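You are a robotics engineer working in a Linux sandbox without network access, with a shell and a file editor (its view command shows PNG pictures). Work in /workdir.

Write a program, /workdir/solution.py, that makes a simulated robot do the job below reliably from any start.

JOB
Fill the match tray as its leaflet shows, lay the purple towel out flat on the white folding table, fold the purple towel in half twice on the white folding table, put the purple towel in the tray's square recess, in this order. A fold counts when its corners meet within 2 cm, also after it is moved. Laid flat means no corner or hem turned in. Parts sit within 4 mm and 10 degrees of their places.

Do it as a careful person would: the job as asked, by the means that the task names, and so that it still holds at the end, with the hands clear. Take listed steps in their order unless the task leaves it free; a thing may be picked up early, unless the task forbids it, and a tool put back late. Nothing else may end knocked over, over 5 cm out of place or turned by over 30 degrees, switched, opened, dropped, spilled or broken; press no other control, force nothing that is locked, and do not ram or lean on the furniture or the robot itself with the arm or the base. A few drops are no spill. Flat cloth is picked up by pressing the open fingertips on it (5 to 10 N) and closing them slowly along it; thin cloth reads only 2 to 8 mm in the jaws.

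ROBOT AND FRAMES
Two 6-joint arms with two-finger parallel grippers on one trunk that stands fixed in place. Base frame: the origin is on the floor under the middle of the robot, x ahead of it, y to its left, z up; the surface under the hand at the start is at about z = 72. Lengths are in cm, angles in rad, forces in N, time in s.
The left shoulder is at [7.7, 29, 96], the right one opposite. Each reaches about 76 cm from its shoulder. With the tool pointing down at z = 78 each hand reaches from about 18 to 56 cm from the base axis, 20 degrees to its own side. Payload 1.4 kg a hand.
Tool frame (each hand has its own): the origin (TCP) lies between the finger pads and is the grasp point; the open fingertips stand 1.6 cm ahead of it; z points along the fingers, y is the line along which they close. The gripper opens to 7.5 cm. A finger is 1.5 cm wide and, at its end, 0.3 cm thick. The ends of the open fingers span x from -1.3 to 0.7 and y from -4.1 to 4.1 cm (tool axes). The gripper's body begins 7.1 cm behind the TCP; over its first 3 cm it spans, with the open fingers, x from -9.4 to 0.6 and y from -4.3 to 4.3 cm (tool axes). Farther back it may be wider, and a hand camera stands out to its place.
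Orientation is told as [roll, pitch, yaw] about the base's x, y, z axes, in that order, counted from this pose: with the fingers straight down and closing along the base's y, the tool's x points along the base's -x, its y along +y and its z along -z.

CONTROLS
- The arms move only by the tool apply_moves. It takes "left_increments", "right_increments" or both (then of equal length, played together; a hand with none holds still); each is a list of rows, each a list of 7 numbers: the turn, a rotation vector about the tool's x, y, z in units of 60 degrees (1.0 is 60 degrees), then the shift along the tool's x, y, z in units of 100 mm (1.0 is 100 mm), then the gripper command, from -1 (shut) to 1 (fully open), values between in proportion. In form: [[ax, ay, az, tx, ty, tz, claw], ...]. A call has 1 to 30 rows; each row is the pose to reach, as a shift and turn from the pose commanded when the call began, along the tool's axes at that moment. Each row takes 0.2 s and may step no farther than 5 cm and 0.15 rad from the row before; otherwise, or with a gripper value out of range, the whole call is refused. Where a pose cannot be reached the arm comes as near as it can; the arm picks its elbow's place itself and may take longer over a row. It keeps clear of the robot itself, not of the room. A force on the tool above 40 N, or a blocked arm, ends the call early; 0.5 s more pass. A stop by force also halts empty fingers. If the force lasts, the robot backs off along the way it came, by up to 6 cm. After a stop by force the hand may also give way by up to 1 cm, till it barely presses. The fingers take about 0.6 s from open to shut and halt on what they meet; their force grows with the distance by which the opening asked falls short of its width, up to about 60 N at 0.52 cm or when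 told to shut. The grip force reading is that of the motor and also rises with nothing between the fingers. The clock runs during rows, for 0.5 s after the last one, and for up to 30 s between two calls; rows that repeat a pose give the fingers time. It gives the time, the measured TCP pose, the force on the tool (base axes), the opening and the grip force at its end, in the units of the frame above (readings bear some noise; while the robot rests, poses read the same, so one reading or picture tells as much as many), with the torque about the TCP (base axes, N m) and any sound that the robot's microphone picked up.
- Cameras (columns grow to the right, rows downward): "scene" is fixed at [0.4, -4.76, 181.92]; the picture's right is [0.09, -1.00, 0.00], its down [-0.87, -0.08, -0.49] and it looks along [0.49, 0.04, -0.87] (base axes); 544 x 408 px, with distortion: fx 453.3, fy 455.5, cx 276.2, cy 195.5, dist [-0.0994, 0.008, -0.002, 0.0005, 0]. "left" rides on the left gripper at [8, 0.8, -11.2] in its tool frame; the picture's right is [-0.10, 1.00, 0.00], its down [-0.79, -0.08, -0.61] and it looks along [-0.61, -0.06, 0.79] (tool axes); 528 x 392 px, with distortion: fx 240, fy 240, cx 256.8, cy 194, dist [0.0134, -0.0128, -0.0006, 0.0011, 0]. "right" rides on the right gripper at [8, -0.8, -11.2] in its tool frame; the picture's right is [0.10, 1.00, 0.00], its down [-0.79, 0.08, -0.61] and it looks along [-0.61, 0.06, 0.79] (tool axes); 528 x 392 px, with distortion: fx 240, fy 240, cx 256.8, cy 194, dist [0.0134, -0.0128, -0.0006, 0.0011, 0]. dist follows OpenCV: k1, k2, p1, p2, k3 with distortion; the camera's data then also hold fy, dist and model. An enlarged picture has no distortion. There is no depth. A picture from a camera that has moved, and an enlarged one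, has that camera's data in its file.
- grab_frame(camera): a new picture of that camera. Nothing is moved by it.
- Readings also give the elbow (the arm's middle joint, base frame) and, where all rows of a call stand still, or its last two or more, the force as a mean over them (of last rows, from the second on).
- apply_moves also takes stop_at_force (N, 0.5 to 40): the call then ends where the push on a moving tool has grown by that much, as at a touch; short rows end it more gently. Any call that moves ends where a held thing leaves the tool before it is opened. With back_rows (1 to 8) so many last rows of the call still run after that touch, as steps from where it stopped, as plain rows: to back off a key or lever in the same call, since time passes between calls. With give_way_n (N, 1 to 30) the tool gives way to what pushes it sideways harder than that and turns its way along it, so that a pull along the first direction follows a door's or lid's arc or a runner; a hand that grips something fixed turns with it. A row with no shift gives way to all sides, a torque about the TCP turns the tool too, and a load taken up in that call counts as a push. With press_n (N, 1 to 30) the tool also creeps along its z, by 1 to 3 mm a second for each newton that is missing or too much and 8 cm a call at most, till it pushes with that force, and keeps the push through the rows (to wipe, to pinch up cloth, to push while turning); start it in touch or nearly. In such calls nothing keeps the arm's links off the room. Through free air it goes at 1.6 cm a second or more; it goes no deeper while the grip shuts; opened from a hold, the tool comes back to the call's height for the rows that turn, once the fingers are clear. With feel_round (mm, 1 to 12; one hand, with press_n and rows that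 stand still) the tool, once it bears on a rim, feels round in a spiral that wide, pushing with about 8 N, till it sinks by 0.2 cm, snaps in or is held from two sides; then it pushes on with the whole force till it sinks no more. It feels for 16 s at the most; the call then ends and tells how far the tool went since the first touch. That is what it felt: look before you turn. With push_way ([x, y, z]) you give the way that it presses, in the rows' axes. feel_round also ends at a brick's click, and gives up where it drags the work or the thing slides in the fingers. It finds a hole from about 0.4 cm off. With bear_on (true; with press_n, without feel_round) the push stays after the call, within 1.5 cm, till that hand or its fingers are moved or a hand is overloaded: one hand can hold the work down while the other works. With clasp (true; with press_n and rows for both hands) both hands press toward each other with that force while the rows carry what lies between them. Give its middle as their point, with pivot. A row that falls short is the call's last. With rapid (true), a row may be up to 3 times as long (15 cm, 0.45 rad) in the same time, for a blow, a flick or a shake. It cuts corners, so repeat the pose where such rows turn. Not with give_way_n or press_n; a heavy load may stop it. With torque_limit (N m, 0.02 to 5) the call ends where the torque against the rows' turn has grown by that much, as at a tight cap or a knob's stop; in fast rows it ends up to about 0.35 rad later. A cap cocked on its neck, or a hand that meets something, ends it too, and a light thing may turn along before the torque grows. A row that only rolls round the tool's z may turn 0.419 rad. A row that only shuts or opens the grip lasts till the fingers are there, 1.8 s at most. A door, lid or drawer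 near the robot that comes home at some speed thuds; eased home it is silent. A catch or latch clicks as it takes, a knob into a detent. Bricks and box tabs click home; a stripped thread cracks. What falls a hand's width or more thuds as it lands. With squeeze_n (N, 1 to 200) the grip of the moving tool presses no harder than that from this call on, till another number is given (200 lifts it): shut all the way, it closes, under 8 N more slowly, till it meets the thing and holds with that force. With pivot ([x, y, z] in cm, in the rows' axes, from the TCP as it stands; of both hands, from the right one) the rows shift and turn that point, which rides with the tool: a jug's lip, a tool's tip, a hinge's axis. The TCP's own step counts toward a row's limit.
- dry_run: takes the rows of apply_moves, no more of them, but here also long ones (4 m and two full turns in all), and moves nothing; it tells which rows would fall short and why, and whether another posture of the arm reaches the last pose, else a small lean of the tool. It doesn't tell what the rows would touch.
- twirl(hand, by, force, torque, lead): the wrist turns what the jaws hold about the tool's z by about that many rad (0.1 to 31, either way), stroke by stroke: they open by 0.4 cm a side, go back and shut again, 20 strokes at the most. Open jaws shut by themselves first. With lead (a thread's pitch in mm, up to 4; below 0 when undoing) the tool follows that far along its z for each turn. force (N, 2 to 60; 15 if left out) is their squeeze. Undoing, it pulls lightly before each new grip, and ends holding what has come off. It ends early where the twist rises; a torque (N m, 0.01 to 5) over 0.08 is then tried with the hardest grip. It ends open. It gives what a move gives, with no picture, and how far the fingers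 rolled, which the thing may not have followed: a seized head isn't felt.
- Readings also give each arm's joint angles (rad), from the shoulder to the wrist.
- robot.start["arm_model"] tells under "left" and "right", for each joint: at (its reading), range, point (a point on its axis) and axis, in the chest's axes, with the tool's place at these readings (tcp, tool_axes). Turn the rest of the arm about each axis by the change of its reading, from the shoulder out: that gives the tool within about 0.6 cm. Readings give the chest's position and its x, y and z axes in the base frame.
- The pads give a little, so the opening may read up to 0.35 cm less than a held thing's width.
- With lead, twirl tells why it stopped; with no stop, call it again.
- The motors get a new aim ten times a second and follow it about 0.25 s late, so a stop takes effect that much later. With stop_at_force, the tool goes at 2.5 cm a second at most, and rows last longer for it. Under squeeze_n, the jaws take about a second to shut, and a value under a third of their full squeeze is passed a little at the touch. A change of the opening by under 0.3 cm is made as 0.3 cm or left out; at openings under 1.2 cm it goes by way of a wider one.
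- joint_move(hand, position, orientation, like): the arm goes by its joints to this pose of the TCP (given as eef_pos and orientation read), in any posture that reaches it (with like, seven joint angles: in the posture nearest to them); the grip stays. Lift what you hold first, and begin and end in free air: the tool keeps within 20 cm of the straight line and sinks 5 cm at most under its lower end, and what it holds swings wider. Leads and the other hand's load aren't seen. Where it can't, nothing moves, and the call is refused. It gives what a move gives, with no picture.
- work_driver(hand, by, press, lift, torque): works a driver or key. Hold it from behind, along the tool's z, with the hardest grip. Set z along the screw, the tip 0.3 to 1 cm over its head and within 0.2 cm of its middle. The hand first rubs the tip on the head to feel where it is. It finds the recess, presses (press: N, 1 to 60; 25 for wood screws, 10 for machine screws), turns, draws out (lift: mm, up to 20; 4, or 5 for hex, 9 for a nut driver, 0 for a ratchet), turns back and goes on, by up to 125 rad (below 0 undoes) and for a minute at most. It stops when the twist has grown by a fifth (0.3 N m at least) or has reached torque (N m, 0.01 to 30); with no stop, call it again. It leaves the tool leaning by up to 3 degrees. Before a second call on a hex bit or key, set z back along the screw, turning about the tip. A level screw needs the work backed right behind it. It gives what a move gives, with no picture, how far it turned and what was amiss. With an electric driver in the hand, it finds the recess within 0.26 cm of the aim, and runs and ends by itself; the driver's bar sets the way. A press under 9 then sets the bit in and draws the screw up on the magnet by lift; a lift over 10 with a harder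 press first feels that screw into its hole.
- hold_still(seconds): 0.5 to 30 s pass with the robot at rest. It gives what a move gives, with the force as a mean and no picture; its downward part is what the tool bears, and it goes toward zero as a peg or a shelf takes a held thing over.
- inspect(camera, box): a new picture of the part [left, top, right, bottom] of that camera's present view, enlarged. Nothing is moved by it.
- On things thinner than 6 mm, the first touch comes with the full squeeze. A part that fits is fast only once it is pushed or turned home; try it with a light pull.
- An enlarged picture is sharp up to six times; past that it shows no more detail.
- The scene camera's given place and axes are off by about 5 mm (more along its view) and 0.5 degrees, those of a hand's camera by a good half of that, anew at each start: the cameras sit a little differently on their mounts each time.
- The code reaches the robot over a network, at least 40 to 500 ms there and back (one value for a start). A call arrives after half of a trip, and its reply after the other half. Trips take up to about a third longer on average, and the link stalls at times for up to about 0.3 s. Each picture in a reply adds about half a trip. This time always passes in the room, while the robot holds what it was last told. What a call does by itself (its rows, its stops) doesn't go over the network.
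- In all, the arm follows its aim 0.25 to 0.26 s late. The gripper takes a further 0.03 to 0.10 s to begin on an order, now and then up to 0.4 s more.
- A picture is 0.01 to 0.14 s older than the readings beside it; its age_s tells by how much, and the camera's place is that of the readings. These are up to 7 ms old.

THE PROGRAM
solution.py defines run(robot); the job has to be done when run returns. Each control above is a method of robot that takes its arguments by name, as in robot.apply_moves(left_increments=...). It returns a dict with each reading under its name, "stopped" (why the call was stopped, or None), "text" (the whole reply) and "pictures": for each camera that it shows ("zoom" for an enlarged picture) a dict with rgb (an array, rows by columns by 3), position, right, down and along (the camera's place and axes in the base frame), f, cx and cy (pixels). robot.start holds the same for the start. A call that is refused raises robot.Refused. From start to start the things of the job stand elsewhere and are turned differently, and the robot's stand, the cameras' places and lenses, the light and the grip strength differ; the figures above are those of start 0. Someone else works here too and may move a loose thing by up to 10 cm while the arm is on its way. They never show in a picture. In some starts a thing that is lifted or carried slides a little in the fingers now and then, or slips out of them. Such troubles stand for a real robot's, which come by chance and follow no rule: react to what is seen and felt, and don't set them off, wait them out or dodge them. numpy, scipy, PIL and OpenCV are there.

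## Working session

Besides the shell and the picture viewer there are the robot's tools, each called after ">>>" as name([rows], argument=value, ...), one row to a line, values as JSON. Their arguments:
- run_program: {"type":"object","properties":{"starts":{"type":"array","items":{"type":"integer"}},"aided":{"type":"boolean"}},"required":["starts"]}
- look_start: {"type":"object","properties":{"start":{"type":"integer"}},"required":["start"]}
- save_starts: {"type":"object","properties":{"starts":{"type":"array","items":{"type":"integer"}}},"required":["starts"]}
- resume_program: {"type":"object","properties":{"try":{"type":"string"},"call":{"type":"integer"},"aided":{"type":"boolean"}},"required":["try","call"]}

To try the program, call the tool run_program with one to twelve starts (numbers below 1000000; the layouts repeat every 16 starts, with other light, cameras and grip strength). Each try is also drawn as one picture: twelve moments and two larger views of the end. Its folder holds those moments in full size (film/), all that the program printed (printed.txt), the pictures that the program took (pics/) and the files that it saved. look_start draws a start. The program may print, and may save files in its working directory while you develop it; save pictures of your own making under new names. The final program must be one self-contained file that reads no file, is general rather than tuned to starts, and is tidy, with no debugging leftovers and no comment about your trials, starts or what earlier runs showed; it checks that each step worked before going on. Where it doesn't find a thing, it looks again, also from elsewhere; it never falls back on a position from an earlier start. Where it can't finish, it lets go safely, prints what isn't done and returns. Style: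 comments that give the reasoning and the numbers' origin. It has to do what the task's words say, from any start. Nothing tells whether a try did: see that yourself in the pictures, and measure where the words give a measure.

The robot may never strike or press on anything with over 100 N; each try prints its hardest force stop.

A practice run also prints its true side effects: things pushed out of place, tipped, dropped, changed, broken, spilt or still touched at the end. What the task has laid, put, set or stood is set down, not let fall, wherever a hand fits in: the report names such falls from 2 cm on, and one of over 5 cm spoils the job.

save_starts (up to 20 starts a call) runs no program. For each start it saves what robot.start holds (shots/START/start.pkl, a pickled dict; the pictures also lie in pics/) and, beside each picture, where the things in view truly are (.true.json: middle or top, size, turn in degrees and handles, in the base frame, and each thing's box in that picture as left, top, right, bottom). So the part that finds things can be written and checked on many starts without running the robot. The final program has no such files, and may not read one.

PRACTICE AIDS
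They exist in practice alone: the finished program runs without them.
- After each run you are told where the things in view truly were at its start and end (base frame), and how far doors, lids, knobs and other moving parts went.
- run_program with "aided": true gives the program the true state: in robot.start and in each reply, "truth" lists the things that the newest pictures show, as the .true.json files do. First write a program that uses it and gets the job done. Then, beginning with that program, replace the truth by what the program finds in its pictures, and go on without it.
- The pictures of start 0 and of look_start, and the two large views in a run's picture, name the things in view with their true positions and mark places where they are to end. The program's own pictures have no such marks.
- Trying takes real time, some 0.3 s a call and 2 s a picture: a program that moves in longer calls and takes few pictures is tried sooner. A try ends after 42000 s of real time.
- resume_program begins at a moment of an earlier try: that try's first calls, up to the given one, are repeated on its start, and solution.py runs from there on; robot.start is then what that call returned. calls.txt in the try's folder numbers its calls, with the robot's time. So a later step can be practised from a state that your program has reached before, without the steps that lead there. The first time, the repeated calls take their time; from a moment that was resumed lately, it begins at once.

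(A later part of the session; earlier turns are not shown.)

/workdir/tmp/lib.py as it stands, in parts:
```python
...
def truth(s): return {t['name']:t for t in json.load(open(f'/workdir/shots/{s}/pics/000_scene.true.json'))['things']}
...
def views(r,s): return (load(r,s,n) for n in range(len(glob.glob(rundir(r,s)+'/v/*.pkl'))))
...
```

```bash
cd /workdir; cat src/50_fill.py
```

```text
# ------------------------------------------------------------------------------------- what stands on the table

# The robot's own shelf, measured in side views, and the 7 mm that the robot keeps from it.
SHELF = np.array([[-9.0, -46.0, 80.8], [16.7, 46.0, 88.9]])
LEAFLET = 28.0      # the leaflet's foot lies this far along the tray from its middle, and it leans away from there


def purple(view):
    return view.tint(282, 30, 0.17, 0.1)


def gripper_points(arm, opening):
    """Points all over the outside of the fingers, the gripper's body, the wrist and the camera, in the tool's axes."""
    points = []
    for z in np.arange(TIP, FINGER[-1, 0], -0.75):
        low, high, thick = (np.interp(-z, -FINGER[:, 0], FINGER[:, i]) for i in (1, 2, 3))
        points += [(x, sign * (opening / 2 + y), z) for x in np.linspace(low, high, 2 + int((high - low) / 1.5))
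                   for y in (0, thick) for sign in (-1, 1)]
    points += itertools.product(np.linspace(-9.4, 0.7, 5), np.linspace(-5, 5, 5), (-6.5, -9.0))
    points += [(-4.4 + 3.6 * d[0], 3.6 * d[1], z) for d in ring(np.zeros(3), 1, 8)[0] for z in (-12, -16, -20)]
    points += [(x, 0, -11.8) for x in (1, 3, 5)]
    points += itertools.product((7.2, 10.4), np.sign(arm.eye[1]) * 0.8 + np.array([-1.6, 1.6]), (-10.5, -13.7))
    return np.array(points)


def outside_box(points, low, high):
    return np.linalg.norm(np.maximum(np.maximum(low - points, points - high), 0), axis=-1)


class Table:
    """The tray, the parts and the towel, as last seen."""

    def __init__(self, rig, tray):
        self.rig, self.tray, self.first_tray = rig, tray, tray
        self.parts = [Part(name) for name in KINDS]
        self.towel = np.zeros((0, 2))
        self.chart = self.room = None

    def holds(self, place):
        """Whether a place is in front of the robot and of the leaflet, and within either arm's reach."""
        return (place[0] > 12 and self.first_tray.local(place)[0] < LEAFLET
                and min(norm((place - shoulder)[:2]) for shoulder in SHOULDER.values()) < 72)

    def covered(self, view, parts, margin=0.25):
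        """Where the robot or one of these parts covers a picture."""
        mask = view.hidden.copy()
        for part in parts:
            if part.centre is not None:
                mask |= hull_mask(view, part.contour(view, part.centre, part.axes), margin)
        return mask

    def note(self, view):
        """Takes in where a picture shows the parts that are not in the tray yet."""
        corners = self.tray.corners()
        tray = hull_mask(view, np.r_[corners, corners - 1.8 * UP], 0.7)
        for part in sorted(self.parts, key=lambda part: not (part.ball and part.colour)):
            if part.seated:
                continue
            # A sliver of a ball has the colour of the pick or the shaper; wood and felt have those of three parts.
            others = [other for other in self.parts if other is not part and (other.seated or other.ball and other.colour)]
            blocked = self.covered(view, others, 0.5)
            if part.name in ('green chalk', 'timer', 'shaper'):
                blocked |= tray
            for likeness, centre, yaw in sorted(part.sightings(view, blocked), key=lambda seen: -seen[0]):
                if likeness > 0.45 and self.holds(centre) and all(norm(centre - no) > 1.5 for no in part.refuted):
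                    same = part.centre is not None and norm(centre - part.centre) < 3
                    if likeness > min(part.likeness - 0.1 * same, 0.7):
                        part.centre, part.axes, part.likeness = centre, rot([0, 0, yaw]), likeness
                    break

    def overview(self):
        """Parks the arms and takes in the table from the scene camera, with the towel and the bare ground."""
        rig = self.rig
        area = np.array([self.tray.point(u, v, TABLE) for u in (-20, LEAFLET) for v in (10, 52)])
        rig.park(*rig.arms.values(), clear=area)
        whole = rig.look()
        self.chart, self.room = bare_table(whole)
        self.towel = self.chart.xy[::3, ::3][self.chart.draw(whole, purple(whole), TABLE + 1.5)[::3, ::3] > 0.5]
        self.note(rig.look(None, area, 2.0))
        return whole

    def search(self, wanted):
        """Looks from one place after another until all the wanted parts have been seen clearly."""
        def found():
            return all(part.likeness > 0.6 for part in wanted)

        whole = self.overview()
        if not found():
            self.note(whole)
        for u, v in (-9, 25), (10, 25), (-9, 43), (12, 43), (-5, 0), (10, 0), (0, 62):
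            target = self.tray.point(u, v, TABLE)
            for arm in sorted(self.rig.arms.values(), key=lambda arm: norm(target - SHOULDER[arm.side])):
                poses = [vantage(arm, target, heading(target - SHOULDER[arm.side]) + turn * DEG, tilt * DEG, 34)
                         for turn in (0, 30, -30) for tilt in (5, 15, 25, 35)]
                poses = [(p, R) for p, R in poses if arm.slack(p, R) > 0.1 and p[0] > 22 and (p + R @ arm.eye)[2] > 94]
                if poses and not found():
                    self.rig.go(arm, *poses[0])
                    self.note(self.rig.look(arm))

    def clearance(self, points, skip=None, ground=True):
        """How near some points come to the parts (but skip), the shelf, the leaflet and, with ground, tray and table."""
        u, v, z = self.first_tray.local(points).T
        gaps = [outside_box(points, *SHELF), np.maximum(LEAFLET + 0.6 * (z - TABLE) - u, abs(v - 10) - 24)]
        if ground:
            half = np.array([*TRAY_HALF, 0])
            gaps += [z - TABLE - 0.3, outside_box(self.tray.local(points), -half, half + TRAY_TOP * UP)]
        for part in self.parts:
            if part is not skip and part.centre is not None:
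                own = (points - part.centre) @ part.axes
                if part.ball:
                    gaps.append(np.linalg.norm(own, axis=1) - BALL)
                else:
                    beside = np.hypot(own[:, 0], own[:, 1]) - part.half * (1.3 if part.square else 1)
                    gaps.append(np.hypot(np.maximum(beside, 0), np.maximum(abs(own[:, 2]) - part.height / 2, 0)))
        return min(gap.min() for gap in gaps)

    def measure_tray(self, view, carried=(), reaches=(0.6, 0.35, 0.2, 0.12)):
        """Fits the tray in a hand's picture, leaving out what the parts hide. Returns the fitted view, or None."""
        view = copy.copy(view)
        view.hidden = self.covered(view, [part for part in self.parts if part.seated] + list(carried), 0.35)
        fitted, quality = self.tray.fit(view, 0.006, 0.4, reaches)
        return fitted if quality > 0.55 else None

    def update_tray(self, arm, carried=()):
        """Finds the tray again from above, also if it has been moved; the parts in it go along."""
        for attempt in range(3):
            view = self.rig.look(arm)
            fitted = self.measure_tray(view, carried, (1.0, 0.6, 0.35, 0.2))
            tray = self.tray.as_seen(view, fitted) if fitted else Tray.spot(self.rig.look() if attempt else view, self.tray)
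            if tray:
                self.tray = tray
                for part in self.parts:
                    if part.seated:
                        part.centre, part.axes = part.seat(tray), tray.axes
            if fitted:
                return
        raise Trouble('the tray could not be found again')


# ---------------------------------------------------------------------------------------------- filling the tray

TILTS = (-38, -30, -20, -10, 0, 8, 15, 22, 28, 34)    # degrees
LEAN = 11 * DEG     # a part goes into its pocket leaning so, which puts its low edge 3 to 6 mm ahead of the high one
SLIPS = list(itertools.product((-0.7, -0.35, 0, 0.35, 0.7), (0, 0.5)))     # where a part may have slid, tool x and z
SQUEEZE = 30.0      # N; some ten times a ball's weight, and gentle enough for the chalk's card box


def width_in(part, axes, R):
    """How wide a part is between the jaws."""
    return 2 * part.half * (abs(R[:, 1] @ axes[:, :2]).sum() if part.square else 1)


def jaws_for(part, axes, R):
    """The opening that takes a part in with 8 mm to spare on each side."""
    return min(OPEN, width_in(part, axes, R) + 1.6)


def hand_for(part, centre, R):
    """Where the TCP must be to hold an upright part or a ball with its middle there."""
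    if part.ball:
        return centre - R @ [-0.3, 0, 0.5]
    # The fingertips take the top 1.2 to 2.2 cm only, so that they stay above the tray when the part is down in it.
    depth = min(part.height - 2.05, 1.6)
    return centre + (part.height / 2 - depth) * UP - R @ [0, 0, 1.2]


def hover_for(part, R):
    """The step from a grasp up to where the hand waits and looks, with the fingertips 2 cm over the part."""
    return (6.5 if part.ball else 4.0) * way_up(R)


def low_side(arm, part, seat, axes):
    """The side of its pocket toward which a part leans as it goes in: the arm's side, for chalk the nearest corner."""
    way = heading(SHOULDER[arm.side] - seat)
    return toward(way + part.square * wrap(heading(axes[:, 0]) + math.pi / 4 - way, math.pi / 2))


def attitudes(part, centre, axes, askew):
    """The hand's axes that could hold a part, as (extra cost, tilt, axes). With askew, chalk is taken by its edges too."""
    for turn, tilt in itertools.product(range(0, 360, 15), TILTS):
        R = attitude(heading(axes[:, 0]) + turn * DEG, tilt * DEG)
        if not part.square or turn % 90 == 0:
            yield 0.0, tilt, R
        elif askew:
            yield 1.5, tilt, R
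        if part.ball and centre[0] < 26 and tilt in (0, 15):
            yield 0.3, tilt, rot([0, 25 * DEG, 0]) @ R     # a ball near the shelf is also taken with the hand leaning out


def stances(table, arm, part, centre, axes, seating=False, askew=False):
    """The ways in which an arm can hold a part at a place, as (cost, tilt, axes of the hand), the best first."""
    radial, result, shapes = heading(centre - SHOULDER[arm.side]), [], {}
    for cost, tilt, R in attitudes(part, centre, axes, askew):
        p, hover = hand_for(part, centre, R), hover_for(part, R)
        slack = min(arm.slack(p, R), arm.slack(p + hover, R))
        if slack < 0.04:
            continue
        opening = round(jaws_for(part, axes, R) - 0.7 * seating, 1)
        if opening not in shapes:
            shapes[opening] = gripper_points(arm, opening)
        body = p + shapes[opening] @ R.T
        room = min(table.clearance(body, part, not seating), table.clearance(np.r_[body + hover / 2, body + hover], part))
        if seating and not part.ball:
            lean, foot = rot(LEAN * np.cross(UP, low_side(arm, part, centre, axes))), at(centre, TRAY_FLOOR)
            room = min(room, table.clearance(at(centre, TRAY_TOP - 0.5) + (body - foot) @ lean.T, part, False))
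            slack = min(slack, arm.slack(at(centre, TRAY_TOP) + lean @ (p - foot), lean @ R))
        if room < 0.25 or slack < 0.04:
            continue
        sight = np.linspace(centre, p + R @ arm.eye + (0 if seating else hover), 12)[2:]
        towel = np.linalg.norm(table.towel[:, None] - body[shapes[opening][:, 2] > 0, :2], axis=-1).min(initial=9)
        result.append((cost + 0.035 * abs(tilt - 13) + 0.25 * abs(wrap(heading(-R[:, 0]) - radial))
                       + 4 * max(0, 0.3 - slack) + 2 * max(0, 1.1 - room) + 0.4 * max(0, 2.5 - towel)
                       + 0.6 * max(0, 1.3 - table.clearance(sight, part, False)), tilt, R))
    return sorted(result, key=lambda stance: stance[0])


def best_move(table, part, start, goal, seating):
    """The cheapest way to carry a part from start to goal, each (middle, axes).

    An upright part must keep its lean in the jaws, so the hand needs the same tilt at both ends.
    Returns (cost, arm, axes of the hand at the start, axes of the hand at the goal), or None.
    """
    options = []
    for arm in table.rig.arms.values():
        puts = stances(table, arm, part, *goal, seating)
        takes = stances(table, arm, part, *start, askew=not seating) if puts else []
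        for tilt in TILTS:
            take = next((stance for stance in takes if stance[1] == tilt), None)
            put = next((stance for stance in puts if part.ball or stance[1] == tilt), None)
            if take and put:
                options.append((take[0] + put[0], arm, take[2], put[2]))
    return min(options, key=lambda option: option[0], default=None)


def plan(table, part):
    """How to take a part to its seat, or else to a free place from which that can be done.

    Returns (cost, arm, axes of the hand at the start, axes of the hand at the goal, the free place or None), or None.
    """
    start, seat = (part.centre, part.axes), (part.seat(table.tray), table.tray.axes)
    direct = best_move(table, part, start, seat, True)
    options = [(*direct, None)] if direct else []
    if direct and (direct[0] < 3.5 or part.ball):
        return options[0]
    places = [at(xy, TABLE + part.height / 2) for xy in table.chart.xy[::6, ::6][table.room[::6, ::6] > 3.5]]
    places = [place for place in places if table.holds(place) and place[0] > 27 and table.tray.local(place)[1] > 15
              and table.clearance(place[None], part, False) > 5]
    places.sort(key=lambda place: max(norm(place - seat[0]), norm(place - part.centre)) + place[0] / 2)
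    for place in places[:24:4]:
        goal = place, rot([0, 0, heading(place - SHOULDER['right'])])
        first = best_move(table, part, start, goal, False)
        onward = first and best_move(table, part, goal, seat, True)
        if onward:
            options.append((first[0] + onward[0] + 1, *first[1:], place))
        if len(options) >= 3:
            break
    return min(options, key=lambda option: option[0], default=None)


def close_look(table, arm, part):
    """Measures a part from the hand that hovers over it. Returns whether it lies still, where it was expected."""
    expected, part.likeness = part.centre, 0.0
    table.note(table.rig.look(arm))
    seen = part.likeness > 0.55
    if norm((part.centre - expected)[:2]) > 1.8:
        return False
    view = table.rig.look(arm, [part.centre], part.height / 2 + 2.0)
    on_rest = 0.5 if part.ball else 0.005   # a ball may lie 7 mm higher, on its rest
    centre, axes, quality = part.fit(view, at(part.centre, TABLE + part.height / 2), part.axes, [1, 1, on_rest],
                                     [0, 0, 0.3 * part.square], (0.9, 0.5, 0.25, 0.12))
    if quality < (0.2 if seen else 0.55):
        part.refuted.append(expected)
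        part.centre, part.likeness = None, 0.0
        return False
    moving = seen and norm((centre - part.centre)[:2]) > 1.0
    part.centre, part.axes, part.likeness = centre, axes, 0.9
    return not moving


def in_hand(arm, part, view, hold):
    """Where a held part sits in the tool's axes now, given where it sat before; None if it isn't seen there.

    One picture tells little about depth. So the part keeps its height in the jaws unless only a slip explains the picture.
    """
    local = arm.camera(np.zeros(3), np.eye(3), view)
    for places, spread, swivel, enough in (((0, 0), (0.2, 0), (-0.2, 0)), 0.003, 0.01, 0.7), (SLIPS, 0.05, 0.1, 0.55):
        centre, axes, quality = max((part.fit(local, hold[0] + [x, 0, z], hold[1], [0.15, 0.03, spread],
                                              [0.005, swivel, 0.02 * part.square], (0.2, 0.12, 0.1)) for x, z in places),
                                    key=lambda fit: fit[2] - 0.15 * norm(fit[0] - hold[0]))
        if quality > enough:
            return centre, axes
    return None


def take_part(table, arm, part, R):
    """Picks a part up. Returns its pose in the tool's axes, or None if it has to be looked for again."""
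    rig, hover, opening, before = table.rig, hover_for(part, R), jaws_for(part, part.axes, R), part.axes
    if rig.go(arm, hand_for(part, part.centre, R) + hover, R, opening) or not close_look(table, arm, part):
        return None
    if part.square:
        turn = wrap(heading(part.axes[:, 0]) - heading(before[:, 0]), math.pi / 2)
        if abs(turn) > 12 * DEG:
            return None
        R = rot([0, 0, turn]) @ R
    p = hand_for(part, part.centre, R)
    if rig.move({arm: arm.path((p + 0.7 * hover, R), (p, R), step=1.3, rows=2)}):
        return None
    rig.settle(arm, p, R)
    p, R, _ = arm.pose
    hold = (part.centre - p) @ R * [1, 0, 1], R.T @ part.axes
    rig.grip({arm: 0.0}, 2, squeeze_n=SQUEEZE)
    if not holding(arm, part) or rig.move({arm: arm.path((p + 0.4 * hover, R), step=1.0)}) or not holding(arm, part):
        let_go(rig, arm, opening, hover)
        return None
    return hold


def holding(arm, part):
    """Whether the jaws are as far apart as the part is wide; the pads give by up to 3.5 mm."""
    return 2 * part.half - 0.5 < arm.gap < 2 * part.half * (1.42 if part.square else 1) + 0.3


def let_go(rig, arm, opening, step):
    rig.grip({arm: opening})
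    p, R, _ = arm.pose
    rig.move({arm: arm.path((p + step, R), step=1.6)})
    rig.renew(arm)


def upright(part, hold, R, axes):
    """The tool's axes, turned a little so that the held part stands upright and, if square, square to these axes."""
    if part.ball:
        return R
    R = rot(np.cross(R @ hold[1][:, 2], UP)) @ R
    if part.square:
        R = rot([0, 0, wrap(heading(axes[:, 0]) - heading(R @ hold[1][:, 0]), math.pi / 2)]) @ R
    return R


def aim(table, arm, part, hold):
    """One enlarged picture of the held part and the tray around its seat.

    Returns the part's pose in the tool's axes, and the seat's place and axes as this hand sees them.
    """
    seat = part.seat(table.tray)
    p, R, _ = arm.pose
    view = table.rig.look(arm, [seat - part.height / 2 * UP, p + R @ hold[0]], 5.0)
    hold = in_hand(arm, part, view, hold) or hold
    part.centre, part.axes = p + R @ hold[0], R @ hold[1]
    fitted = table.measure_tray(view, [part]) or view
    turn = view.R @ fitted.R.T
    return hold, view.c + turn @ (seat - fitted.c), turn @ table.tray.axes


def seat_ball(table, arm, part, hold, R):
    """Lowers a ball into its hole, where it has 2 cm of room and centres itself. Returns whether it got there."""
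    p = part.seat(table.tray) - R @ hold[0]
    return not table.rig.move({arm: arm.path((p + 2 * UP, R), step=2.0) + glide((p + 2 * UP, R, 0), (p, R, 0), 0.5)})


def seat_in_pocket(table, arm, part, hold, R):
    """Puts a held part into its pocket. Returns whether it has reached the pocket's floor.

    A pocket is only 1 mm wider on each side, less than the joints' friction lets the arm aim. So the part leans, dips
    its low edge in well clear of the wall, is slid against that wall, which lines it up, and is righted as it sinks.
    The arm gives 2 N for each cm that it is held back, so none of this presses with more than 3 N.
    """
    rig = table.rig
    seat, axes = part.seat(table.tray), table.tray.axes
    low = low_side(arm, part, seat, axes)

    def pose(lean, shift, height):
        """With the part's foot shifted toward the low side, and that high over the pocket's rim."""
        leaning = rot(lean * np.cross(UP, low)) @ upright(part, hold, R, axes)
        foot = seat + shift * (1.3 if part.square else 1) * low + (TRAY_TOP - TRAY_FLOOR - part.height / 2 + height) * UP
        return foot - leaning @ (hold[0] - part.height / 2 * hold[1][:, 2]), leaning

    for step in 2.0, 0.7:
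        before = pose(LEAN, -0.35, 1.3)
        if rig.move({arm: arm.path(before, step=step, rows=2)}):
            return False
        hold, seat, axes = aim(table, arm, part, hold)
        if norm(pose(LEAN, -0.35, 1.3)[0] - before[0]) < 0.4:
            break
    floor = TRAY_FLOOR - TRAY_TOP
    rig.move({arm: arm.path(pose(LEAN, -0.35, 0.55), pose(LEAN, -0.35, -0.35), pose(LEAN, 0.7, -0.65), pose(0, 0.55, -1.0),
                            pose(0, 0.1, floor - 0.35), step=0.4, rows=3)}, touching=True)
    return arm.pose[0][2] < pose(0, 0, floor + 0.6)[0][2]


def check_seated(table, arm, part):
    """Looks at a part from the hand above it: it is seated if its outline fits within 3.5 mm of its place."""
    seat = part.seat(table.tray)
    part.centre, part.axes = seat, table.tray.axes
    view = table.rig.look(arm, [seat], 6.0)
    fitted = table.measure_tray(view, [part])
    centre, axes, quality = part.fit(copy.copy(view) if fitted is None else with_camera(view, fitted), seat, part.axes,
                                     [0.5, 0.5, 0.05], [0, 0, 0.1 * part.square], (0.5, 0.3, 0.15))
    part.seated = quality > 0.35 and norm((centre - seat)[:2]) < 0.35
    return part.seated


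def with_camera(view, other):
    view = copy.copy(view)
    view.c, view.R = other.c, other.R
    return view


def set_down(table, arm, part, hold, centre, R):
    """Stands a held part on the table."""
    rig = table.rig
    R = upright(part, hold, R, R @ hold[1])
    p = centre - R @ hold[0]
    rig.go(arm, p + 2 * UP, R)
    rig.move({arm: arm.path((p - 0.1 * UP, R), step=0.5)}, touching=True)
    part.centre, part.axes = arm.pose[0] + arm.pose[1] @ hold[0], rot([0, 0, heading(R @ hold[1][:, 0])])
    let_go(rig, arm, min(OPEN, arm.gap + 1.4), hover_for(part, R))


def fetch(table, part):
    """One attempt to bring a part nearer to its seat."""
    rig = table.rig
    if part.centre is None:
        table.search([part])
        if part.centre is None:
            part.refuted.clear()
            return
    move = plan(table, part)
    if move is None:
        raise Trouble(f'no arm can carry the {part.name} to its place')
    _, arm, R_take, R_put, place = move
    hold = take_part(table, arm, part, R_take)
    if hold is None:
        return
    if place is not None:
        set_down(table, arm, part, hold, place, R_put)
        return
    origin = part.centre
    for _ in range(3):
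        rig.go(arm, at(hand_for(part, part.seat(table.tray), R_put), 85.0), R_put)
        if not holding(arm, part):
            part.centre, part.likeness = None, 0.0
            return
        p, R, _ = arm.pose
        part.centre, part.axes = p + R @ hold[0], R @ hold[1]
        table.update_tray(arm, [part])
        if (seat_ball if part.ball else seat_in_pocket)(table, arm, part, hold, R_put):
            let_go(rig, arm, min(OPEN, arm.gap + 1.0), 1.2 * hover_for(part, R_put))
            if not check_seated(table, arm, part):
                part.centre, part.likeness = None, 0.0
            return
    set_down(table, arm, part, hold, origin, R_take)


def fill_tray(table):
    table.search(table.parts)
    for part in table.parts:
        for _ in range(10):
            if not part.seated:
                fetch(table, part)
        if not part.seated:
            raise Trouble(f'the {part.name} is not in its place')
```

```bash
cd /workdir; cat tmp/e7.py; cat tmp/lib.py tmp/ed.py tmp/sv.py tmp/q.py; cat build.sh
```

```text
def tw(): return D.truth['purple towel']
def own(): return np.array(tw()['own_corners'],float)
def state(rig,tag):
    o=own(); log('==',tag,'open',tw()['lies_open'],'top',tw()['top_z'],'own',o.tolist(),[(a.side,tip_of(a),round(a.gap,2)) for a in rig.arms.values()])
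def shot(rig,tag,arms=(),scene=True,m=5):
    D.tag=tag
    for a in arms: rig.look(a,[tip_of(a)],m)
    if scene: rig.look(None,np.r_[own(),[tw()['centre']]],9)
    state(rig,tag); D.tag=''
def survey(rig,tag,spots=((0,15,36),)):
    c=at(tw()['centre'],TABLE+.5);D.tag=tag
    for arm in rig.arms.values():
        for turn,tilt,dist in spots:
            poses=[vantage(arm,c,heading(c-SHOULDER[arm.side])+turn*DEG,t*DEG,dist) for t in range(tilt,50,5)]
            poses=[q for q in poses if arm.slack(*q)>.08]
            if poses: rig.go(arm,*poses[0],OPEN); rig.look(arm,[c],17)
    rig.park(*rig.arms.values(),clear=np.array([c+[i,j,0] for i in(-14,14) for j in(-14,14)]))
    v=rig.look(None,[c],19); state(rig,tag); D.tag=''
    return v
def blob(v,z):
    c=np.array(tw()['centre']);ch=Chart(c-24,c+24,.15);m=(ch.draw(v,purple(v),z)>.5)
    return ch.xy[m]
def both(rig,table,spots,opening,force,tag):
    for a in spots: rig.renew(a)
    rig.move({a:rig.over(a,*tip_pose(P+4*UP,R),opening) for a,(P,R) in spots.items()})
    shot(rig,tag+' hover',spots,False,6)
    pinch(rig,spots,force)
    log('pinch',[(a.side,P,hand_yaw(R)/DEG,math.asin(-R[2,0])/DEG,a.force) for a,(P,R) in spots.items()])
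    shot(rig,tag+' shut',spots,False,4)
    rig.move(together({a:[(tip_of(a)+3*UP,a.pose[1])] for a in spots},1.0))
    shot(rig,tag+' lifted',spots,False,5)
    return all(has_cloth(a) for a in spots)
def flatten(rig,table,v,V,site,i_l,i_r):
    L,Rr=rig.arms.values();o=own();pts=blob(v,TABLE+.6);spots={};rel={}
    for a,i in (L,i_l),(Rr,i_r):
        C=o[i];near=pts[np.linalg.norm(pts-C[:2],axis=1)<3];d=unit(at(near.mean(0)-C[:2],0))
        P=at(C+(V['w0']/2-.5)*d,TABLE+LAYER)
        R=pinch_axes(table,a,P,heading(d)+math.pi/2,50)[1]
        y=R[:,1]*np.sign(R[:,1]@d)
        P=at(C+(V['w0']/2-.5)*y+(d-(d@y)*y)*1.5,TABLE+LAYER)
        spots[a]=P,R;rel[a]=wrap(hand_yaw(R)-heading(d));log('corner',C,'d',heading(d)/DEG)
    if not both(rig,table,spots,V['w0'],V['F'],'spread'):
        release(rig,spots);return False
    c,psi=site;far,left=toward(psi),toward(psi+math.pi/2);sg={L:1,Rr:-1}
    mid=at((tip_of(L)+tip_of(Rr))/2,0);heap=at(tw()['centre'],0)
    Rs={a:pinch_axes(table,a,at(c+10.5*far+sg[a]*10.5*left,TABLE+1),psi-sg[a]*45*DEG,25,False)[1] for a in sg}
    top=TABLE+26;start=c-16*far
    rig.move(together({a:[(at(mid-10*far+sg[a]*9*left,TABLE+21),blend(a.pose[1],Rs[a],.5)),(at(start+sg[a]*9*left,top),Rs[a])] for a in sg},2.5))
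    shot(rig,'hung',(),True)
    rig.move(together({a:[(at(start+sg[a]*12*left,top),Rs[a])] for a in sg},1.0),touching=True)
    s=norm(tip_of(L)-tip_of(Rr));log('span',s,L.force,Rr.force);shot(rig,'taut',(),True)
    h=s/2-V['slack'];end=c+h*far
    def curve(a): return lambda t:(at(start+t*(end-start)+sg[a]*h*left,TABLE+1.2+(top-TABLE-1.2)*max(0,1-t/.92)),Rs[a])
    rig.move(along({a:curve(a) for a in sg},20),touching=True)
    rig.move(together({a:[(at(end+sg[a]*h*left,TABLE+.6),Rs[a])] for a in sg},.5),touching=True)
    shot(rig,'laid',sg,False,6)
    release(rig,sg);shot(rig,'let go',sg,False,8)
    return True
def named(psi):
    o=own();c=o.mean(0);far,left=toward(psi),toward(psi+math.pi/2)
    return {(i,j):int(np.argmax((o-c)@(i*far+j*left))) for i in(-1,1) for j in(-1,1)}
def fold1(rig,table,V,psi):
    L,Rr=rig.arms.values();o=own();ix=named(psi);sg={L:1,Rr:-1}
    far=unit(at(o[ix[1,1]]+o[ix[1,-1]]-o[ix[-1,1]]-o[ix[-1,-1]],0));left=np.cross(UP,far);psi=heading(far)
    spots={};ends={};inset={}
    for a,s in sg.items():
        C=o[ix[1,s]];R=pinch_axes(table,a,C-1.5*far-1.5*s*left,psi-s*(90-V['turn'])*DEG,20,False)[1]
        d=R[:,1]*-np.sign(R[:,1]@far);ang=math.acos(min(1,-d@far));n=unit(-s*left-(-s*left@d)*d)
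        off=(V['w']/2-V['over'])*d+(1.3+max(0,-V['over'])*.3)*math.cos(2*ang)*n
        spots[a]=at(C+off,TABLE+LAYER),R;inset[a]=off-2*(off@far)*far
        yaw=psi-s*(math.pi/2+ang)
        ends[a]=pinch_axes(table,a,o[ix[-1,s]]+inset[a],yaw,60,False)[1]
    if not both(rig,table,spots,V['w'],V['F'],'fold1'):
        release(rig,spots);return False
    o=own();A={a:tip_of(a) for a in sg};RA={a:a.pose[1] for a in sg}
    B={a:at(o[ix[-1,s]]+inset[a],TABLE+1.0) for a,s in sg.items()}
    def curve(a,t0,t1):
        def f(t):
            t=t0+t*(t1-t0);ph=.25+t*(math.pi-.25);k=(math.cos(.25)-math.cos(ph))/(math.cos(.25)+1)
            return at(A[a]+k*(B[a]-A[a]),TABLE+1.0+V['arc']*norm((B[a]-A[a])[:2])/2*math.sin(ph)),blend(RA[a],ends[a],k)
        return f
    rig.move(along({a:curve(a,0,.8) for a in sg},16));shot(rig,'fold1 arc',sg,True,11)
    o=own();B={a:at(o[ix[-1,s]]+inset[a],TABLE+1.0) for a,s in sg.items()}
    rig.move(along({a:curve(a,.8,1) for a in sg},6),touching=True);log('aim',list(B.values()),'inset',list(inset.values()),[hand_yaw(R)/DEG for R in ends.values()])
    shot(rig,'fold1 down',sg,False,6)
    release(rig,sg);shot(rig,'fold1 let go',sg,False,8)
    o=own();log('FOLD1',[o[ix[1,s]]-o[ix[-1,s]] for s in(1,-1)])
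    return ix
def fold2(rig,table,V,ix):
    L,Rr=rig.arms.values();o=own()
    left=unit(at(o[ix[-1,1]]-o[ix[-1,-1]],0));far=np.cross(left,UP)
    def spot(s,o): return (o[ix[1,s]]+o[ix[-1,s]])/2+V['u2']*far-s*(V['w2']/2-V['over2'])*left
    P=at(spot(1,o),TABLE+2*LAYER);R=pinch_axes(table,L,P,heading(far),0)[1]
    if not both(rig,table,{L:(P,R)},V['w2'],V['F']+1,'fold2'):
        release(rig,[L]);return False
    A=tip_of(L);RA=L.pose[1]
    def curve(t0,t1):
        def f(t):
            t=t0+t*(t1-t0);ph=.25+t*(math.pi-.25);k=(math.cos(.25)-math.cos(ph))/(math.cos(.25)+1)
            return at(A+k*(B-A),TABLE+1.8+V['arc']*norm((B-A)[:2])/2*math.sin(ph)),R
        return f
    B=spot(-1,own());rig.move(along({L:curve(0,.8)},16));shot(rig,'fold2 arc',[L],True,11)
    B=spot(-1,own());rig.move(along({L:curve(.8,1)},6),touching=True);log('aim',B)
    shot(rig,'fold2 down',[L],False,8)
    release(rig,[L]);shot(rig,'fold2 let go',[L],False,9)
    o=own();log('FOLD2',o-o[ix[-1,-1]],max(norm(a-b) for a in o for b in o))
    return left
def carry(rig,table,V,v,left):
    L,Rr=rig.arms.values();far=np.cross(left,UP);pts=blob(v,TABLE+1.5)
    a,b=pts@far[:2],pts@left[:2];spine=np.percentile(b,99);mid=(np.percentile(a,1)+np.percentile(a,99))/2
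    log('packet',np.percentile(a,[1,99]),np.percentile(b,[1,99]))
    P=at(mid*far+(spine+.6-V['w3']/2)*left,TABLE+3*LAYER);goal=table.tray.point(RECESS_U,0,TRAY_FLOOR)
    R=pinch_axes(table,Rr,P,heading(far),15)[1]
    if not both(rig,table,{Rr:(P,R)},V['w3'],V['F']+2,'carry'):
        release(rig,[Rr]);return False
    lv=table.tray.axes[:,1];R2=pinch_axes(table,Rr,goal+4*lv+2.5*UP,table.tray.yaw,10,False)[1]
    rig.move(together({Rr:[(at(P-5*left,TABLE+15),R),(at(goal-7*lv,TABLE+14),R2)]},2.5));shot(rig,'carried',[Rr],True,12)
    rig.move(along({Rr:lambda t:(at(goal+(-7+10.5*t)*lv,TABLE+14-12.3*t),R2)},12),touching=True);shot(rig,'in',[Rr],False,10)
    release(rig,[Rr],Rr.gap+2.5);shot(rig,'end',[Rr],False,12)
    o=own();log('END',table.tray.local(o),max(norm(a-b) for a in o for b in o))
BASE=dict(w0=4.5,F=6.5,slack=.2,turn=0,w=4.0,over=.5,arc=.85,u2=5.0,w2=5.0,over2=.5,w3=6.0)
VAR={4:{},5:dict(turn=45),12:dict(turn=45,w=3.0,w0=3.5,w2=4,u2=3.5),20:dict(over=-.8,over2=-.8,w3=7.4),21:dict(turn=45,over=-1.5,w2=6.5,w3=5),28:dict(turn=20,w=5.0,F=8,w0=5.5,u2=2.5)}
def run(robot):
    rig=Rig(robot)
    try:
        tray=calibrate(rig)
        table=Table(rig,tray)
        if START not in VAR:
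            try: fill_tray(table)
            finally: rig.park(*rig.arms.values()); rig.look(); survey(rig,'heap',((0,15,30),(-30,15,24),(30,15,24)))
            return
        V={**BASE,**VAR[START]};log(V)
        v=survey(rig,'heap',((0,15,30),(-30,15,24),(30,15,24)))
        site=np.array([38.,{4:24.5,5:18,12:15.5}[START%16],0]),0.
        pair=3,2
        for k in range(3):
            flatten(rig,table,v,V,site,*pair)
            v=survey(rig,'flat?');o=own()
            sides=np.linalg.norm(o-np.roll(o,1,0),axis=1);log('FLAT',sides,tw()['lies_open'])
            if sides.min()>22.5: break
            if sides.min()>16: ix=named(0);pair=ix[1,1],ix[1,-1]
        else: return
        ix=fold1(rig,table,V,0.) or fold1(rig,table,{**V,'w':5.5,'F':9,'over':-1},0.)
        v=survey(rig,'half')
        left=fold2(rig,table,V,ix)
        if left is False: left=fold2(rig,table,{**V,'w2':7,'F':9,'over2':-1},ix)
        v=survey(rig,'quarter')
        carry(rig,table,V,v,left)
        survey(rig,'final')
    except Exception:
        log(_tb.format_exc()); print('error')
import glob,pickle,json,time,sys
for f in sorted(glob.glob('/workdir/src/[1-8]0_*.py')): exec(compile(open(f).read(),f,'exec'))
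np.set_printoptions(precision=2,suppress=True,linewidth=190)
def truth(s): return {t['name']:t for t in json.load(open(f'/workdir/shots/{s}/pics/000_scene.true.json'))['things']}
class Fake:
    def __init__(s,start): s.start=start
def rig_of(s): return Rig(Fake(pickle.load(open(f'/workdir/shots/{s}/start.pkl','rb'))))
def u8(v): return np.clip(v.rgb[:,:,::-1]*220,0,255).astype('u1').copy()
def sheet(ims,n,w=None,out='/workdir/tmp/a.png'):
    w=w or min(544,1632//n);h=w*3//4
    ims=[cv2.resize(i,(w,h),interpolation=cv2.INTER_AREA) for i in ims]
    while len(ims)%n: ims.append(ims[0]*0)
    cv2.imwrite(out,np.vstack([np.hstack(ims[i:i+n]) for i in range(0,len(ims),n)]))
NAMES={'white ball':'white match ball','red ball':'red match ball','yellow ball':'yellow match ball','blue chalk':'blue match chalk','green chalk':'green match chalk','timer':'sand shot timer','pick':'capped tip pick','shaper':'round tip shaper'}
def rundir(r,s): return '/workdir/runs/%03d_start%d'%(r,s)
def load(r,s,n):
    d=pickle.load(open(rundir(r,s)+'/v/%03d.pkl'%n,'rb'));v=View.__new__(View);v.__dict__=d
    v.rgb=cv2.imdecode(d['png'],1).astype('f4')/d['white'];v.hidden=cv2.imdecode(d['hid'],0)
    v.smooth=cv2.GaussianBlur(v.rgb,(0,0),.7);v.hsv=cv2.cvtColor(v.smooth,cv2.COLOR_RGB2HSV);v.n=n
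    return v
def views(r,s): return (load(r,s,n) for n in range(len(glob.glob(rundir(r,s)+'/v/*.pkl'))))
def show(v,hid=False,label=None):
    im=u8(v)
    if hid: cv2.drawContours(im,cv2.findContours(v.hidden,cv2.RETR_LIST,cv2.CHAIN_APPROX_SIMPLE)[0],-1,(255,255,0),1)
    cv2.putText(im,label or f'{v.n} {v.tag}',(4,22),0,.8,(0,255,255),2);return im
def dots(im,px,col=(0,255,0),r=1):
    for p in np.reshape(px,(-1,2)):
        if np.isfinite(p).all() and abs(p).max()<5000: cv2.circle(im,(int(round(p[0])),int(round(p[1]))),r,col,-1)
    return im
def sub(path,old,new,count=1):
    path='/workdir/src/'+path;s=open(path).read()
    assert old in s,(path,old[:60])
    open(path,'w').write(s.replace(old,new) if count==0 else s.replace(old,new,count))
def between(path,a,b,new):
    path='/workdir/src/'+path;s=open(path).read();i=s.index(a);j=s.index(b,i) if b else len(s)
    open(path,'w').write(s[:i]+new+s[j:])
B,R,T,P,F,C,M,DV='10_base.py','20_rig.py','30_tray.py','40_parts.py','50_fill.py','60_cloth.py','90_main.py','dev2.py'
# sv.py RUN START "[idx]" ncols [h]
exec(open('/workdir/tmp/lib.py').read())
r,s=int(sys.argv[1]),int(sys.argv[2]);N=len(glob.glob(rundir(r,s)+'/v/*.pkl'))
sheet([show(load(r,s,i%N),len(sys.argv)>5) for i in eval(sys.argv[3]) if i<N],int(sys.argv[4]))
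exec(open('/workdir/tmp/lib.py').read())
sheet([show(load(10,s,n),label=f'{s}/{n}') for s,n in eval(sys.argv[1])],int(sys.argv[2]))
#!/bin/bash
# usage: build.sh files...
cat "$@" > /workdir/solution.py
```

```bash
cd /workdir; for s in 21 28 5; do echo "=== $s"; grep -v -E "fit q|fingertips" runs/010_start$s/dev.txt | grep -E "adjust|== heap|corner|pinch|spread lifted|span|FLAT|let go|flat\?|Error|STOP" | cut -c1-330; done
```

```text
=== 21
[  52.9  144 p11] adjust tray [ 35.13 -34.3    0.  ] 0.64 (array([ 0.63,  0.17,  0.29,  1.24,  2.34, -0.81]), array([  8.17,   0.57, -11.03])) (array([ 0.61, -0.19, -0.34, -0.91,  1.16,  1.45]), array([  8.03,  -0.62, -11.01]))
[  98.8  252 p18] == heap open 0.36 top 77.1 own [[48.2, -7.6, 72.4], [53.3, -16.6, 72.5], [58.4, -14.7, 72.3], [57.6, 4.3, 72.8]] [('left', array([14.74, 54.09, 95.4 ]), 7.5), ('right', array([ 14.8 , -54.08,  95.37]), 7.5)]
[  98.8  252 p18] corner [57.6  4.3 72.8] d -116.538
[  98.8  252 p18] corner [ 58.4 -14.7  72.3] d 95.614
[ 120.1  459 p20] pinch [('left', array([56.82,  2.73, 72.3 ]), -26.53753159249379, 25.0, array([-2.1 ,  0.6 ,  9.96])), ('right', array([ 58.23, -12.96,  72.3 ]), 5.6138260392072405, 19.0, array([-0.51,  0.31, 11.02]))]
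[ 122.8  519 p24] == spread lifted open 0.37 top 77.1 own [[48.2, -7.6, 72.4], [53.0, -16.7, 72.5], [58.0, -13.2, 75.0], [57.0, 6.7, 73.0]] [('left', array([56.04,  2.34, 74.54]), 0.28), ('right', array([ 57.92, -12.13,  74.86]), 0.28)]
[ 131.4  596 p25] span 19.595 [-0.1 -3.8  0.6] [1.2 5.4 1.1]
[ 142.1  698 p30] == let go open 0.9 top 73.9 own [[29.3, 36.1, 72.6], [25.0, 11.2, 72.3], [49.9, 7.2, 73.6], [44.5, 24.8, 72.2]] [('left', array([47.35, 27.48, 78.5 ]), 2.97), ('right', array([48.23,  9.06, 79.42]), 2.97)]
[ 174.5  793 p33] == flat? open 0.9 top 73.9 own [[29.3, 36.1, 72.6], [25.0, 11.2, 72.3], [49.9, 7.2, 73.6], [44.5, 24.8, 72.2]] [('left', array([14.71, 54.23, 95.24]), 7.45), ('right', array([ 14.72, -54.36,  95.33]), 7.5)]
[ 174.5  793 p33] FLAT [18.94 25.27 25.25 18.46] 0.9
[ 174.5  793 p33] corner [44.5 24.8 72.2] d 0.0
[ 174.5  793 p33] corner [49.9  7.2 73.6] d 119.618
[ 196.1  980 p35] pinch [('left', array([46.25, 24.8 , 72.3 ]), -269.9999999999845, 10.0, array([-0.26,  0.24,  9.82])), ('right', array([49.04,  8.72, 72.3 ]), 29.61831344093654, 25.0, array([-1.04,  0.1 , 11.88]))]
[ 198.9 1030 p39] == spread lifted open 0.81 top 77.0 own [[30.7, 36.3, 72.6], [25.7, 11.6, 72.3], [48.9, 8.9, 75.3], [46.6, 23.8, 72.5]] [('left', array([45.87, 24.62, 75.  ]), 0.73), ('right', array([48.77,  9.82, 75.14]), 0.36)]
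[ 209.2 1134 p40] span 17.572 [ 0.4 -8.7 -0.1] [ 0.5 10.3  1.6]
[ 219.9 1282 p45] == let go open 0.48 top 77.6 own [[36.7, 18.6, 72.3], [26.5, 21.7, 72.3], [49.1, 10.2, 73.2], [45.7, 24.1, 73.5]] [('left', array([46.92, 26.14, 79.18]), 3.0), ('right', array([46.77, 10.11, 79.23]), 3.0)]
[ 252.1 1365 p48] == flat? open 0.48 top 77.6 own [[36.7, 18.6, 72.3], [26.5, 21.7, 72.3], [49.1, 10.2, 73.2], [45.7, 24.1, 73.5]] [('left', array([14.82, 54.06, 95.59]), 7.48), ('right', array([ 14.58, -54.07,  95.41]), 7.48)]
[ 252.1 1365 p48] FLAT [10.62 10.66 25.37 14.31] 0.48
[ 252.1 1365 p48] corner [45.7 24.1 73.5] d -106.984
[ 252.1 1365 p48] corner [49.1 10.2 73.2] d 115.07
[ 260.5 1403 p48] PLAY STOP fell short [('left', array([45.56, 22.35, 78.3 ]), array([45.82, 20.86, 77.71])), ('right', array([48.04, 11.97, 84.85]), array([48.  , 10.41, 76.67]))]
[ 268.5 1485 p50] pinch [('left', array([45.19, 22.43, 72.3 ]), -16.98395679363566, 10.0, array([0.36, 0.03, 0.  ])), ('right', array([48.36, 11.79, 72.3 ]), 25.069814109158184, 31.0, array([-0.41, -0.78, -0.07]))]
[ 270.8 1511 p52] PLAY STOP fell short [('left', array([45.26, 22.28, 80.43]), array([45.83, 21.06, 81.59])), ('right', array([48.31, 12.18, 90.43]), array([48.34, 10.65, 86.65]))]
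[ 270.8 1517 p54] == spread lifted open 0.48 top 77.0 own [[36.7, 18.6, 72.3], [26.5, 21.7, 72.3], [49.0, 10.2, 73.2], [45.7, 24.3, 73.5]] [('left', array([44.91, 22.39, 78.75]), 0.0), ('right', array([48.6 , 12.35, 88.73]), 0.0)]
[ 307.6 1618 p57] == flat? open 0.48 top 77.0 own [[36.7, 18.6, 72.3], [26.5, 21.7, 72.3], [49.0, 10.2, 73.2], [45.7, 24.3, 73.5]] [('left', array([14.75, 54.21, 95.57]), 7.45), ('right', array([ 14.7 , -54.14,  95.42]), 7.48)]
[ 307.6 1618 p57] FLAT [10.72 10.66 25.28 14.48] 0.48
=== 28
[  46.1  130 p11] adjust tray [ 34.62 -39.81   0.  ] 0.134 (array([ 0.65, -0.25,  0.96, -0.01, -1.05,  0.96]), array([  8.28,   0.99, -11.3 ])) (array([-0.27, -0.52,  0.31, -0.48,  0.52,  2.79]), array([  7.53,  -0.81, -11.  ]))
[  88.2  223 p18] == heap open 0.36 top 77.2 own [[47.9, -12.4, 72.4], [52.5, -21.3, 72.5], [57.7, -19.5, 72.3], [57.6, -0.7, 72.8]] [('left', array([14.7 , 54.1 , 95.33]), 7.5), ('right', array([ 14.78, -54.1 ,  95.41]), 7.5)]
[  88.2  223 p18] corner [57.6 -0.7 72.8] d -114.299
[  88.2  223 p18] corner [ 57.7 -19.5  72.3] d 102.549
[ 108.7  498 p20] pinch [('left', array([56.67, -2.75, 72.3 ]), -24.298950366326707, 31.0, array([-1.68,  0.42, 12.77])), ('right', array([ 57.21, -17.3 ,  72.3 ]), 12.549454836021265, 16.0, array([-0.06,  0.65, 13.15]))]
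[ 111.0  547 p24] == spread lifted open 0.37 top 77.0 own [[47.9, -12.4, 72.4], [52.0, -21.3, 72.5], [56.8, -16.2, 75.5], [57.4, 1.0, 73.2]] [('left', array([56.2 , -3.81, 74.52]), 0.38), ('right', array([ 56.91, -16.08,  75.23]), 0.38)]
[ 118.5  619 p25] span 17.586 [ 0.8 -6.6 -0.1] [-0.1  8.4  0.5]
[ 127.5  722 p30] == let go open 0.91 top 73.9 own [[27.8, 32.0, 73.4], [25.1, 6.8, 72.3], [49.5, 4.4, 72.8], [45.1, 22.5, 72.3]] [('left', array([46.8 , 23.99, 78.67]), 3.04), ('right', array([46.85,  7.27, 78.94]), 2.95)]
[ 156.7  806 p33] == flat? open 0.91 top 73.9 own [[27.8, 32.0, 73.4], [25.1, 6.8, 72.3], [49.5, 4.4, 72.8], [45.1, 22.5, 72.3]] [('left', array([14.77, 54.16, 95.26]), 7.5), ('right', array([ 14.57, -54.22,  95.5 ]), 7.5)]
[ 156.7  806 p33] FLAT [19.77 25.37 24.52 18.63] 0.91
[ 156.7  806 p33] corner [45.1 22.5 72.3] d -151.87
[ 156.7  806 p33] corner [49.5  4.4 72.8] d 123.145
[ 182.7 1041 p35] pinch [('left', array([43.12, 21.44, 72.3 ]), -61.87035448419626, 10.0, array([-0.21,  0.53, 10.13])), ('right', array([48.27,  6.28, 72.3 ]), 33.144687462891625, 22.0, array([-1.96, -1.22, 13.04]))]
[ 184.5 1070 p39] == spread lifted open 0.72 top 77.2 own [[30.7, 33.3, 73.2], [27.5, 8.6, 72.3], [47.9, 7.3, 75.3], [44.0, 21.6, 75.1]] [('left', array([43.78, 21.46, 75.09]), 0.78), ('right', array([47.69,  7.39, 75.46]), 0.49)]
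[ 190.4 1128 p40] span 16.799 [-1.7 -8.6 -0.4] [1.7 8.4 0.1]
[ 199.4 1245 p45] == let go open 0.62 top 75.9 own [[29.2, 28.5, 73.2], [28.6, 13.7, 72.3], [48.4, 5.4, 73.0], [45.6, 22.7, 74.3]] [('left', array([46.14, 23.53, 78.84]), 2.98), ('right', array([46.88,  7.51, 79.29]), 2.99)]
[ 228.5 1322 p48] == flat? open 0.62 top 75.9 own [[29.2, 28.5, 73.2], [28.6, 13.7, 72.3], [48.4, 5.4, 73.0], [45.6, 22.7, 74.3]] [('left', array([14.72, 54.24, 95.6 ]), 7.5), ('right', array([ 14.59, -54.3 ,  95.52]), 7.5)]
[ 228.5 1322 p48] FLAT [17.43 14.84 21.48 17.57] 0.62
[ 228.5 1322 p48] corner [45.6 22.7 74.3] d -156.539
[ 228.5 1322 p48] corner [48.4  5.4 73. ] d 116.69
[ 244.8 1447 p50] pinch [('left', array([43.54, 21.8 , 72.3 ]), -66.53866700143693, 10.0, array([ 0.04,  0.5 , 12.07])), ('right', array([47.39,  7.41, 72.3 ]), 26.689510029416585, 22.0, array([-1.6 , -0.66, 13.22]))]
[ 246.7 1491 p54] == spread lifted open 0.48 top 77.6 own [[31.7, 27.9, 73.1], [31.3, 15.5, 72.3], [47.5, 8.8, 76.0], [45.1, 22.4, 76.1]] [('left', array([44.65, 22.2 , 75.59]), 0.79), ('right', array([47.34,  9.07, 75.98]), 0.36)]
[ 252.6 1567 p55] span 16.672 [-0.6 -7.6 -0.2] [0.9 8.8 0.5]
[ 261.8 1689 p60] == let go open 0.44 top 76.7 own [[31.7, 24.5, 73.0], [31.0, 20.4, 72.3], [46.7, 5.2, 72.9], [47.5, 23.6, 74.7]] [('left', array([46.29, 23.67, 79.58]), 2.98), ('right', array([46.67,  7.65, 79.08]), 2.95)]
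[ 290.8 1763 p63] == flat? open 0.44 top 76.7 own [[31.7, 24.5, 73.0], [31.0, 20.4, 72.3], [46.7, 5.2, 72.9], [47.5, 23.6, 74.7]] [('left', array([14.69, 54.19, 95.66]), 7.5), ('right', array([ 14.63, -54.16,  95.46]), 7.5)]
[ 290.8 1763 p63] FLAT [15.92  4.22 21.86 18.51] 0.44
=== 5
[  43.6  122 p11] adjust tray [ 35.03 -34.32   0.  ] 0.56 (array([ 0.56,  0.25,  0.15,  1.34,  2.25, -0.75]), array([  7.84,   0.71, -11.33])) (array([ 0.53, -0.45, -0.17, -0.88,  1.09,  1.65]), array([  8.59,  -0.81, -11.34]))
[  82.8  212 p18] == heap open 0.36 top 77.1 own [[48.2, -7.6, 72.4], [53.3, -16.6, 72.5], [58.4, -14.7, 72.3], [57.6, 4.3, 72.8]] [('left', array([14.67, 53.98, 95.41]), 7.51), ('right', array([ 31.67, -31.93,  95.36]), 7.51)]
    R=pinch_axes(table,a,P,heading(d)+math.pi/2,50)[1]
TypeError: 'NoneType' object is not subscriptable
```

```bash
cd /workdir; cat tmp/c2.py; cat tmp/c3.py; ls runs/010_start21/v | wc -l; python3 - <<'E'
exec(open('/workdir/tmp/lib.py').read())
for s in 21,28: print(s,[(v.n,v.tag) for v in views(10,s) if v.cam=='scene'])
print(truth(4)['purple towel'])
E
```

```text
exec(open('/workdir/tmp/lib.py').read())
out=pickle.load(open('/workdir/tmp/cal.pkl','rb'))
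for (r,s),(S,tips,eyes,T) in out.items():
    class RG: arms={}
    for side in SIDES:
        a=Arm.__new__(Arm);a.side=side;a.eye,a.eye_axes=eyes[side];RG.arms[side]=a
    def mk(t):
        if not t: return None
        v=View.__new__(View);v.__dict__=t[0];return v,t[1],t[2]
    tr=adjust(RG,Tray(*T),[(RG.arms[x[0]],*x[1:4]) for x in S],{RG.arms[k]:mk(t) for k,t in tips.items()})
    res=[]
    for side,read,place,axes,q in S:
        a=RG.arms[side];p,R=forward(side,read+a.offset);seen=tr.axes@axes@a.eye_axes.T
        res.append('%s%.2f/%.2f'%(side[0],norm(tr.point(*place)-seen@a.eye-p),norm(rotvec(seen@R.T))/DEG))
    print(r,s,tr.centre[:2]-T[:2],round((tr.yaw-T[2])/DEG,1),*res,*[a.offset/DEG for a in RG.arms.values()])
exec(open('/workdir/tmp/lib.py').read())
out=pickle.load(open('/workdir/tmp/cal.pkl','rb'))
def fit(side,S,tip,eye0,ax0,tr,mode):
    sp=np.array([.03]*6+[.3]*3+[.005]*3+[mode[0]]*3+[mode[1]]*3+[mode[2]]*3+[mode[3]]*3)
    def f(x):
        eye,ax=eye0+x[6:9],rot(x[9:12])@ax0;e=[x/sp]
        for _,read,place,axes,q in S:
            p,R=forward(side,read+x[:6]);p=p+R@x[15:18];R=R@rot(x[12:15])
            p=SHOULDER[side]+rot(x[18:21])@(p-SHOULDER[side])+x[21:24];R=rot(x[18:21])@R
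            seen=tr.axes@axes@ax.T;e+=[(tr.point(*place)-seen@eye-p)/.12,rotvec(seen@R.T)/.0045]
        if tip:
            v=View.__new__(View);v.__dict__=dict(tip[0]);v.c,v.R=eye,ax;e.append((v.project(tip[1])-tip[2]).ravel()/v.scale(tip[1][0])/.015)
        return np.concatenate(e)
    r=least_squares(f,np.zeros(24),x_scale=sp);return r
e=1e-5
for (r,s),(S,tips,eyes,T) in out.items():
    if r==8 or s>15: continue
    for side in SIDES:
        rs=[fit(side,[x for x in S if x[0]==side],tips[side],*eyes[side],Tray(*T),m) for m in((e,e,e,e),(.03,e,e,e),(e,.4,e,e),(e,e,.01,e),(e,e,e,.4))]
        x=rs[0].x
        read=[k for k in S if k[0]==side][0][1]
        print(s,side[0],*['%5.1f'%(2*k.cost) for k in rs],x[:6]/DEG,'tcp',forward(side,read+x[:6])[0]-forward(side,read)[0],'| hand',rs[1].x[12:15]/DEG,rs[2].x[15:18],'base',rs[3].x[18:21]/DEG,rs[4].x[21:])
57
21 [(0, 'calibrate'), (1, 'calibrate'), (2, 'calibrate'), (17, 'heap'), (24, 'hung'), (25, 'taut'), (32, 'flat?'), (39, 'hung'), (40, 'taut'), (47, 'flat?'), (56, 'flat?')]
28 [(0, 'calibrate'), (1, 'calibrate'), (2, 'calibrate'), (17, 'heap'), (24, 'hung'), (25, 'taut'), (32, 'flat?'), (39, 'hung'), (40, 'taut'), (47, 'flat?'), (54, 'hung'), (55, 'taut'), (62, 'flat?')]
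{'name': 'purple towel', 'centre': [58.7, -4.6, 73.8], 'corners': [[63.9, 9.1, 72.7], [49.8, -0.8, 73.5], [56.4, -15.0, 73.5], [68.2, -1.4, 72.3]], 'top_z': 77.0, 'own_corners': [[51.8, -5.5, 72.4], [57.3, -12.7, 72.4], [62.6, -12.3, 72.3], [63.9, 9.1, 72.7]], 'lies_open': 0.41, 'box': [253, 160, 333, 215]}
```

```bash
cd /workdir; python3 tmp/q.py "[(21,17),(21,12),(21,15),(21,18),(21,20),(21,22),(21,24),(21,25),(21,28),(21,30),(21,31),(21,32)]" 4
```

```text
(no output)
```

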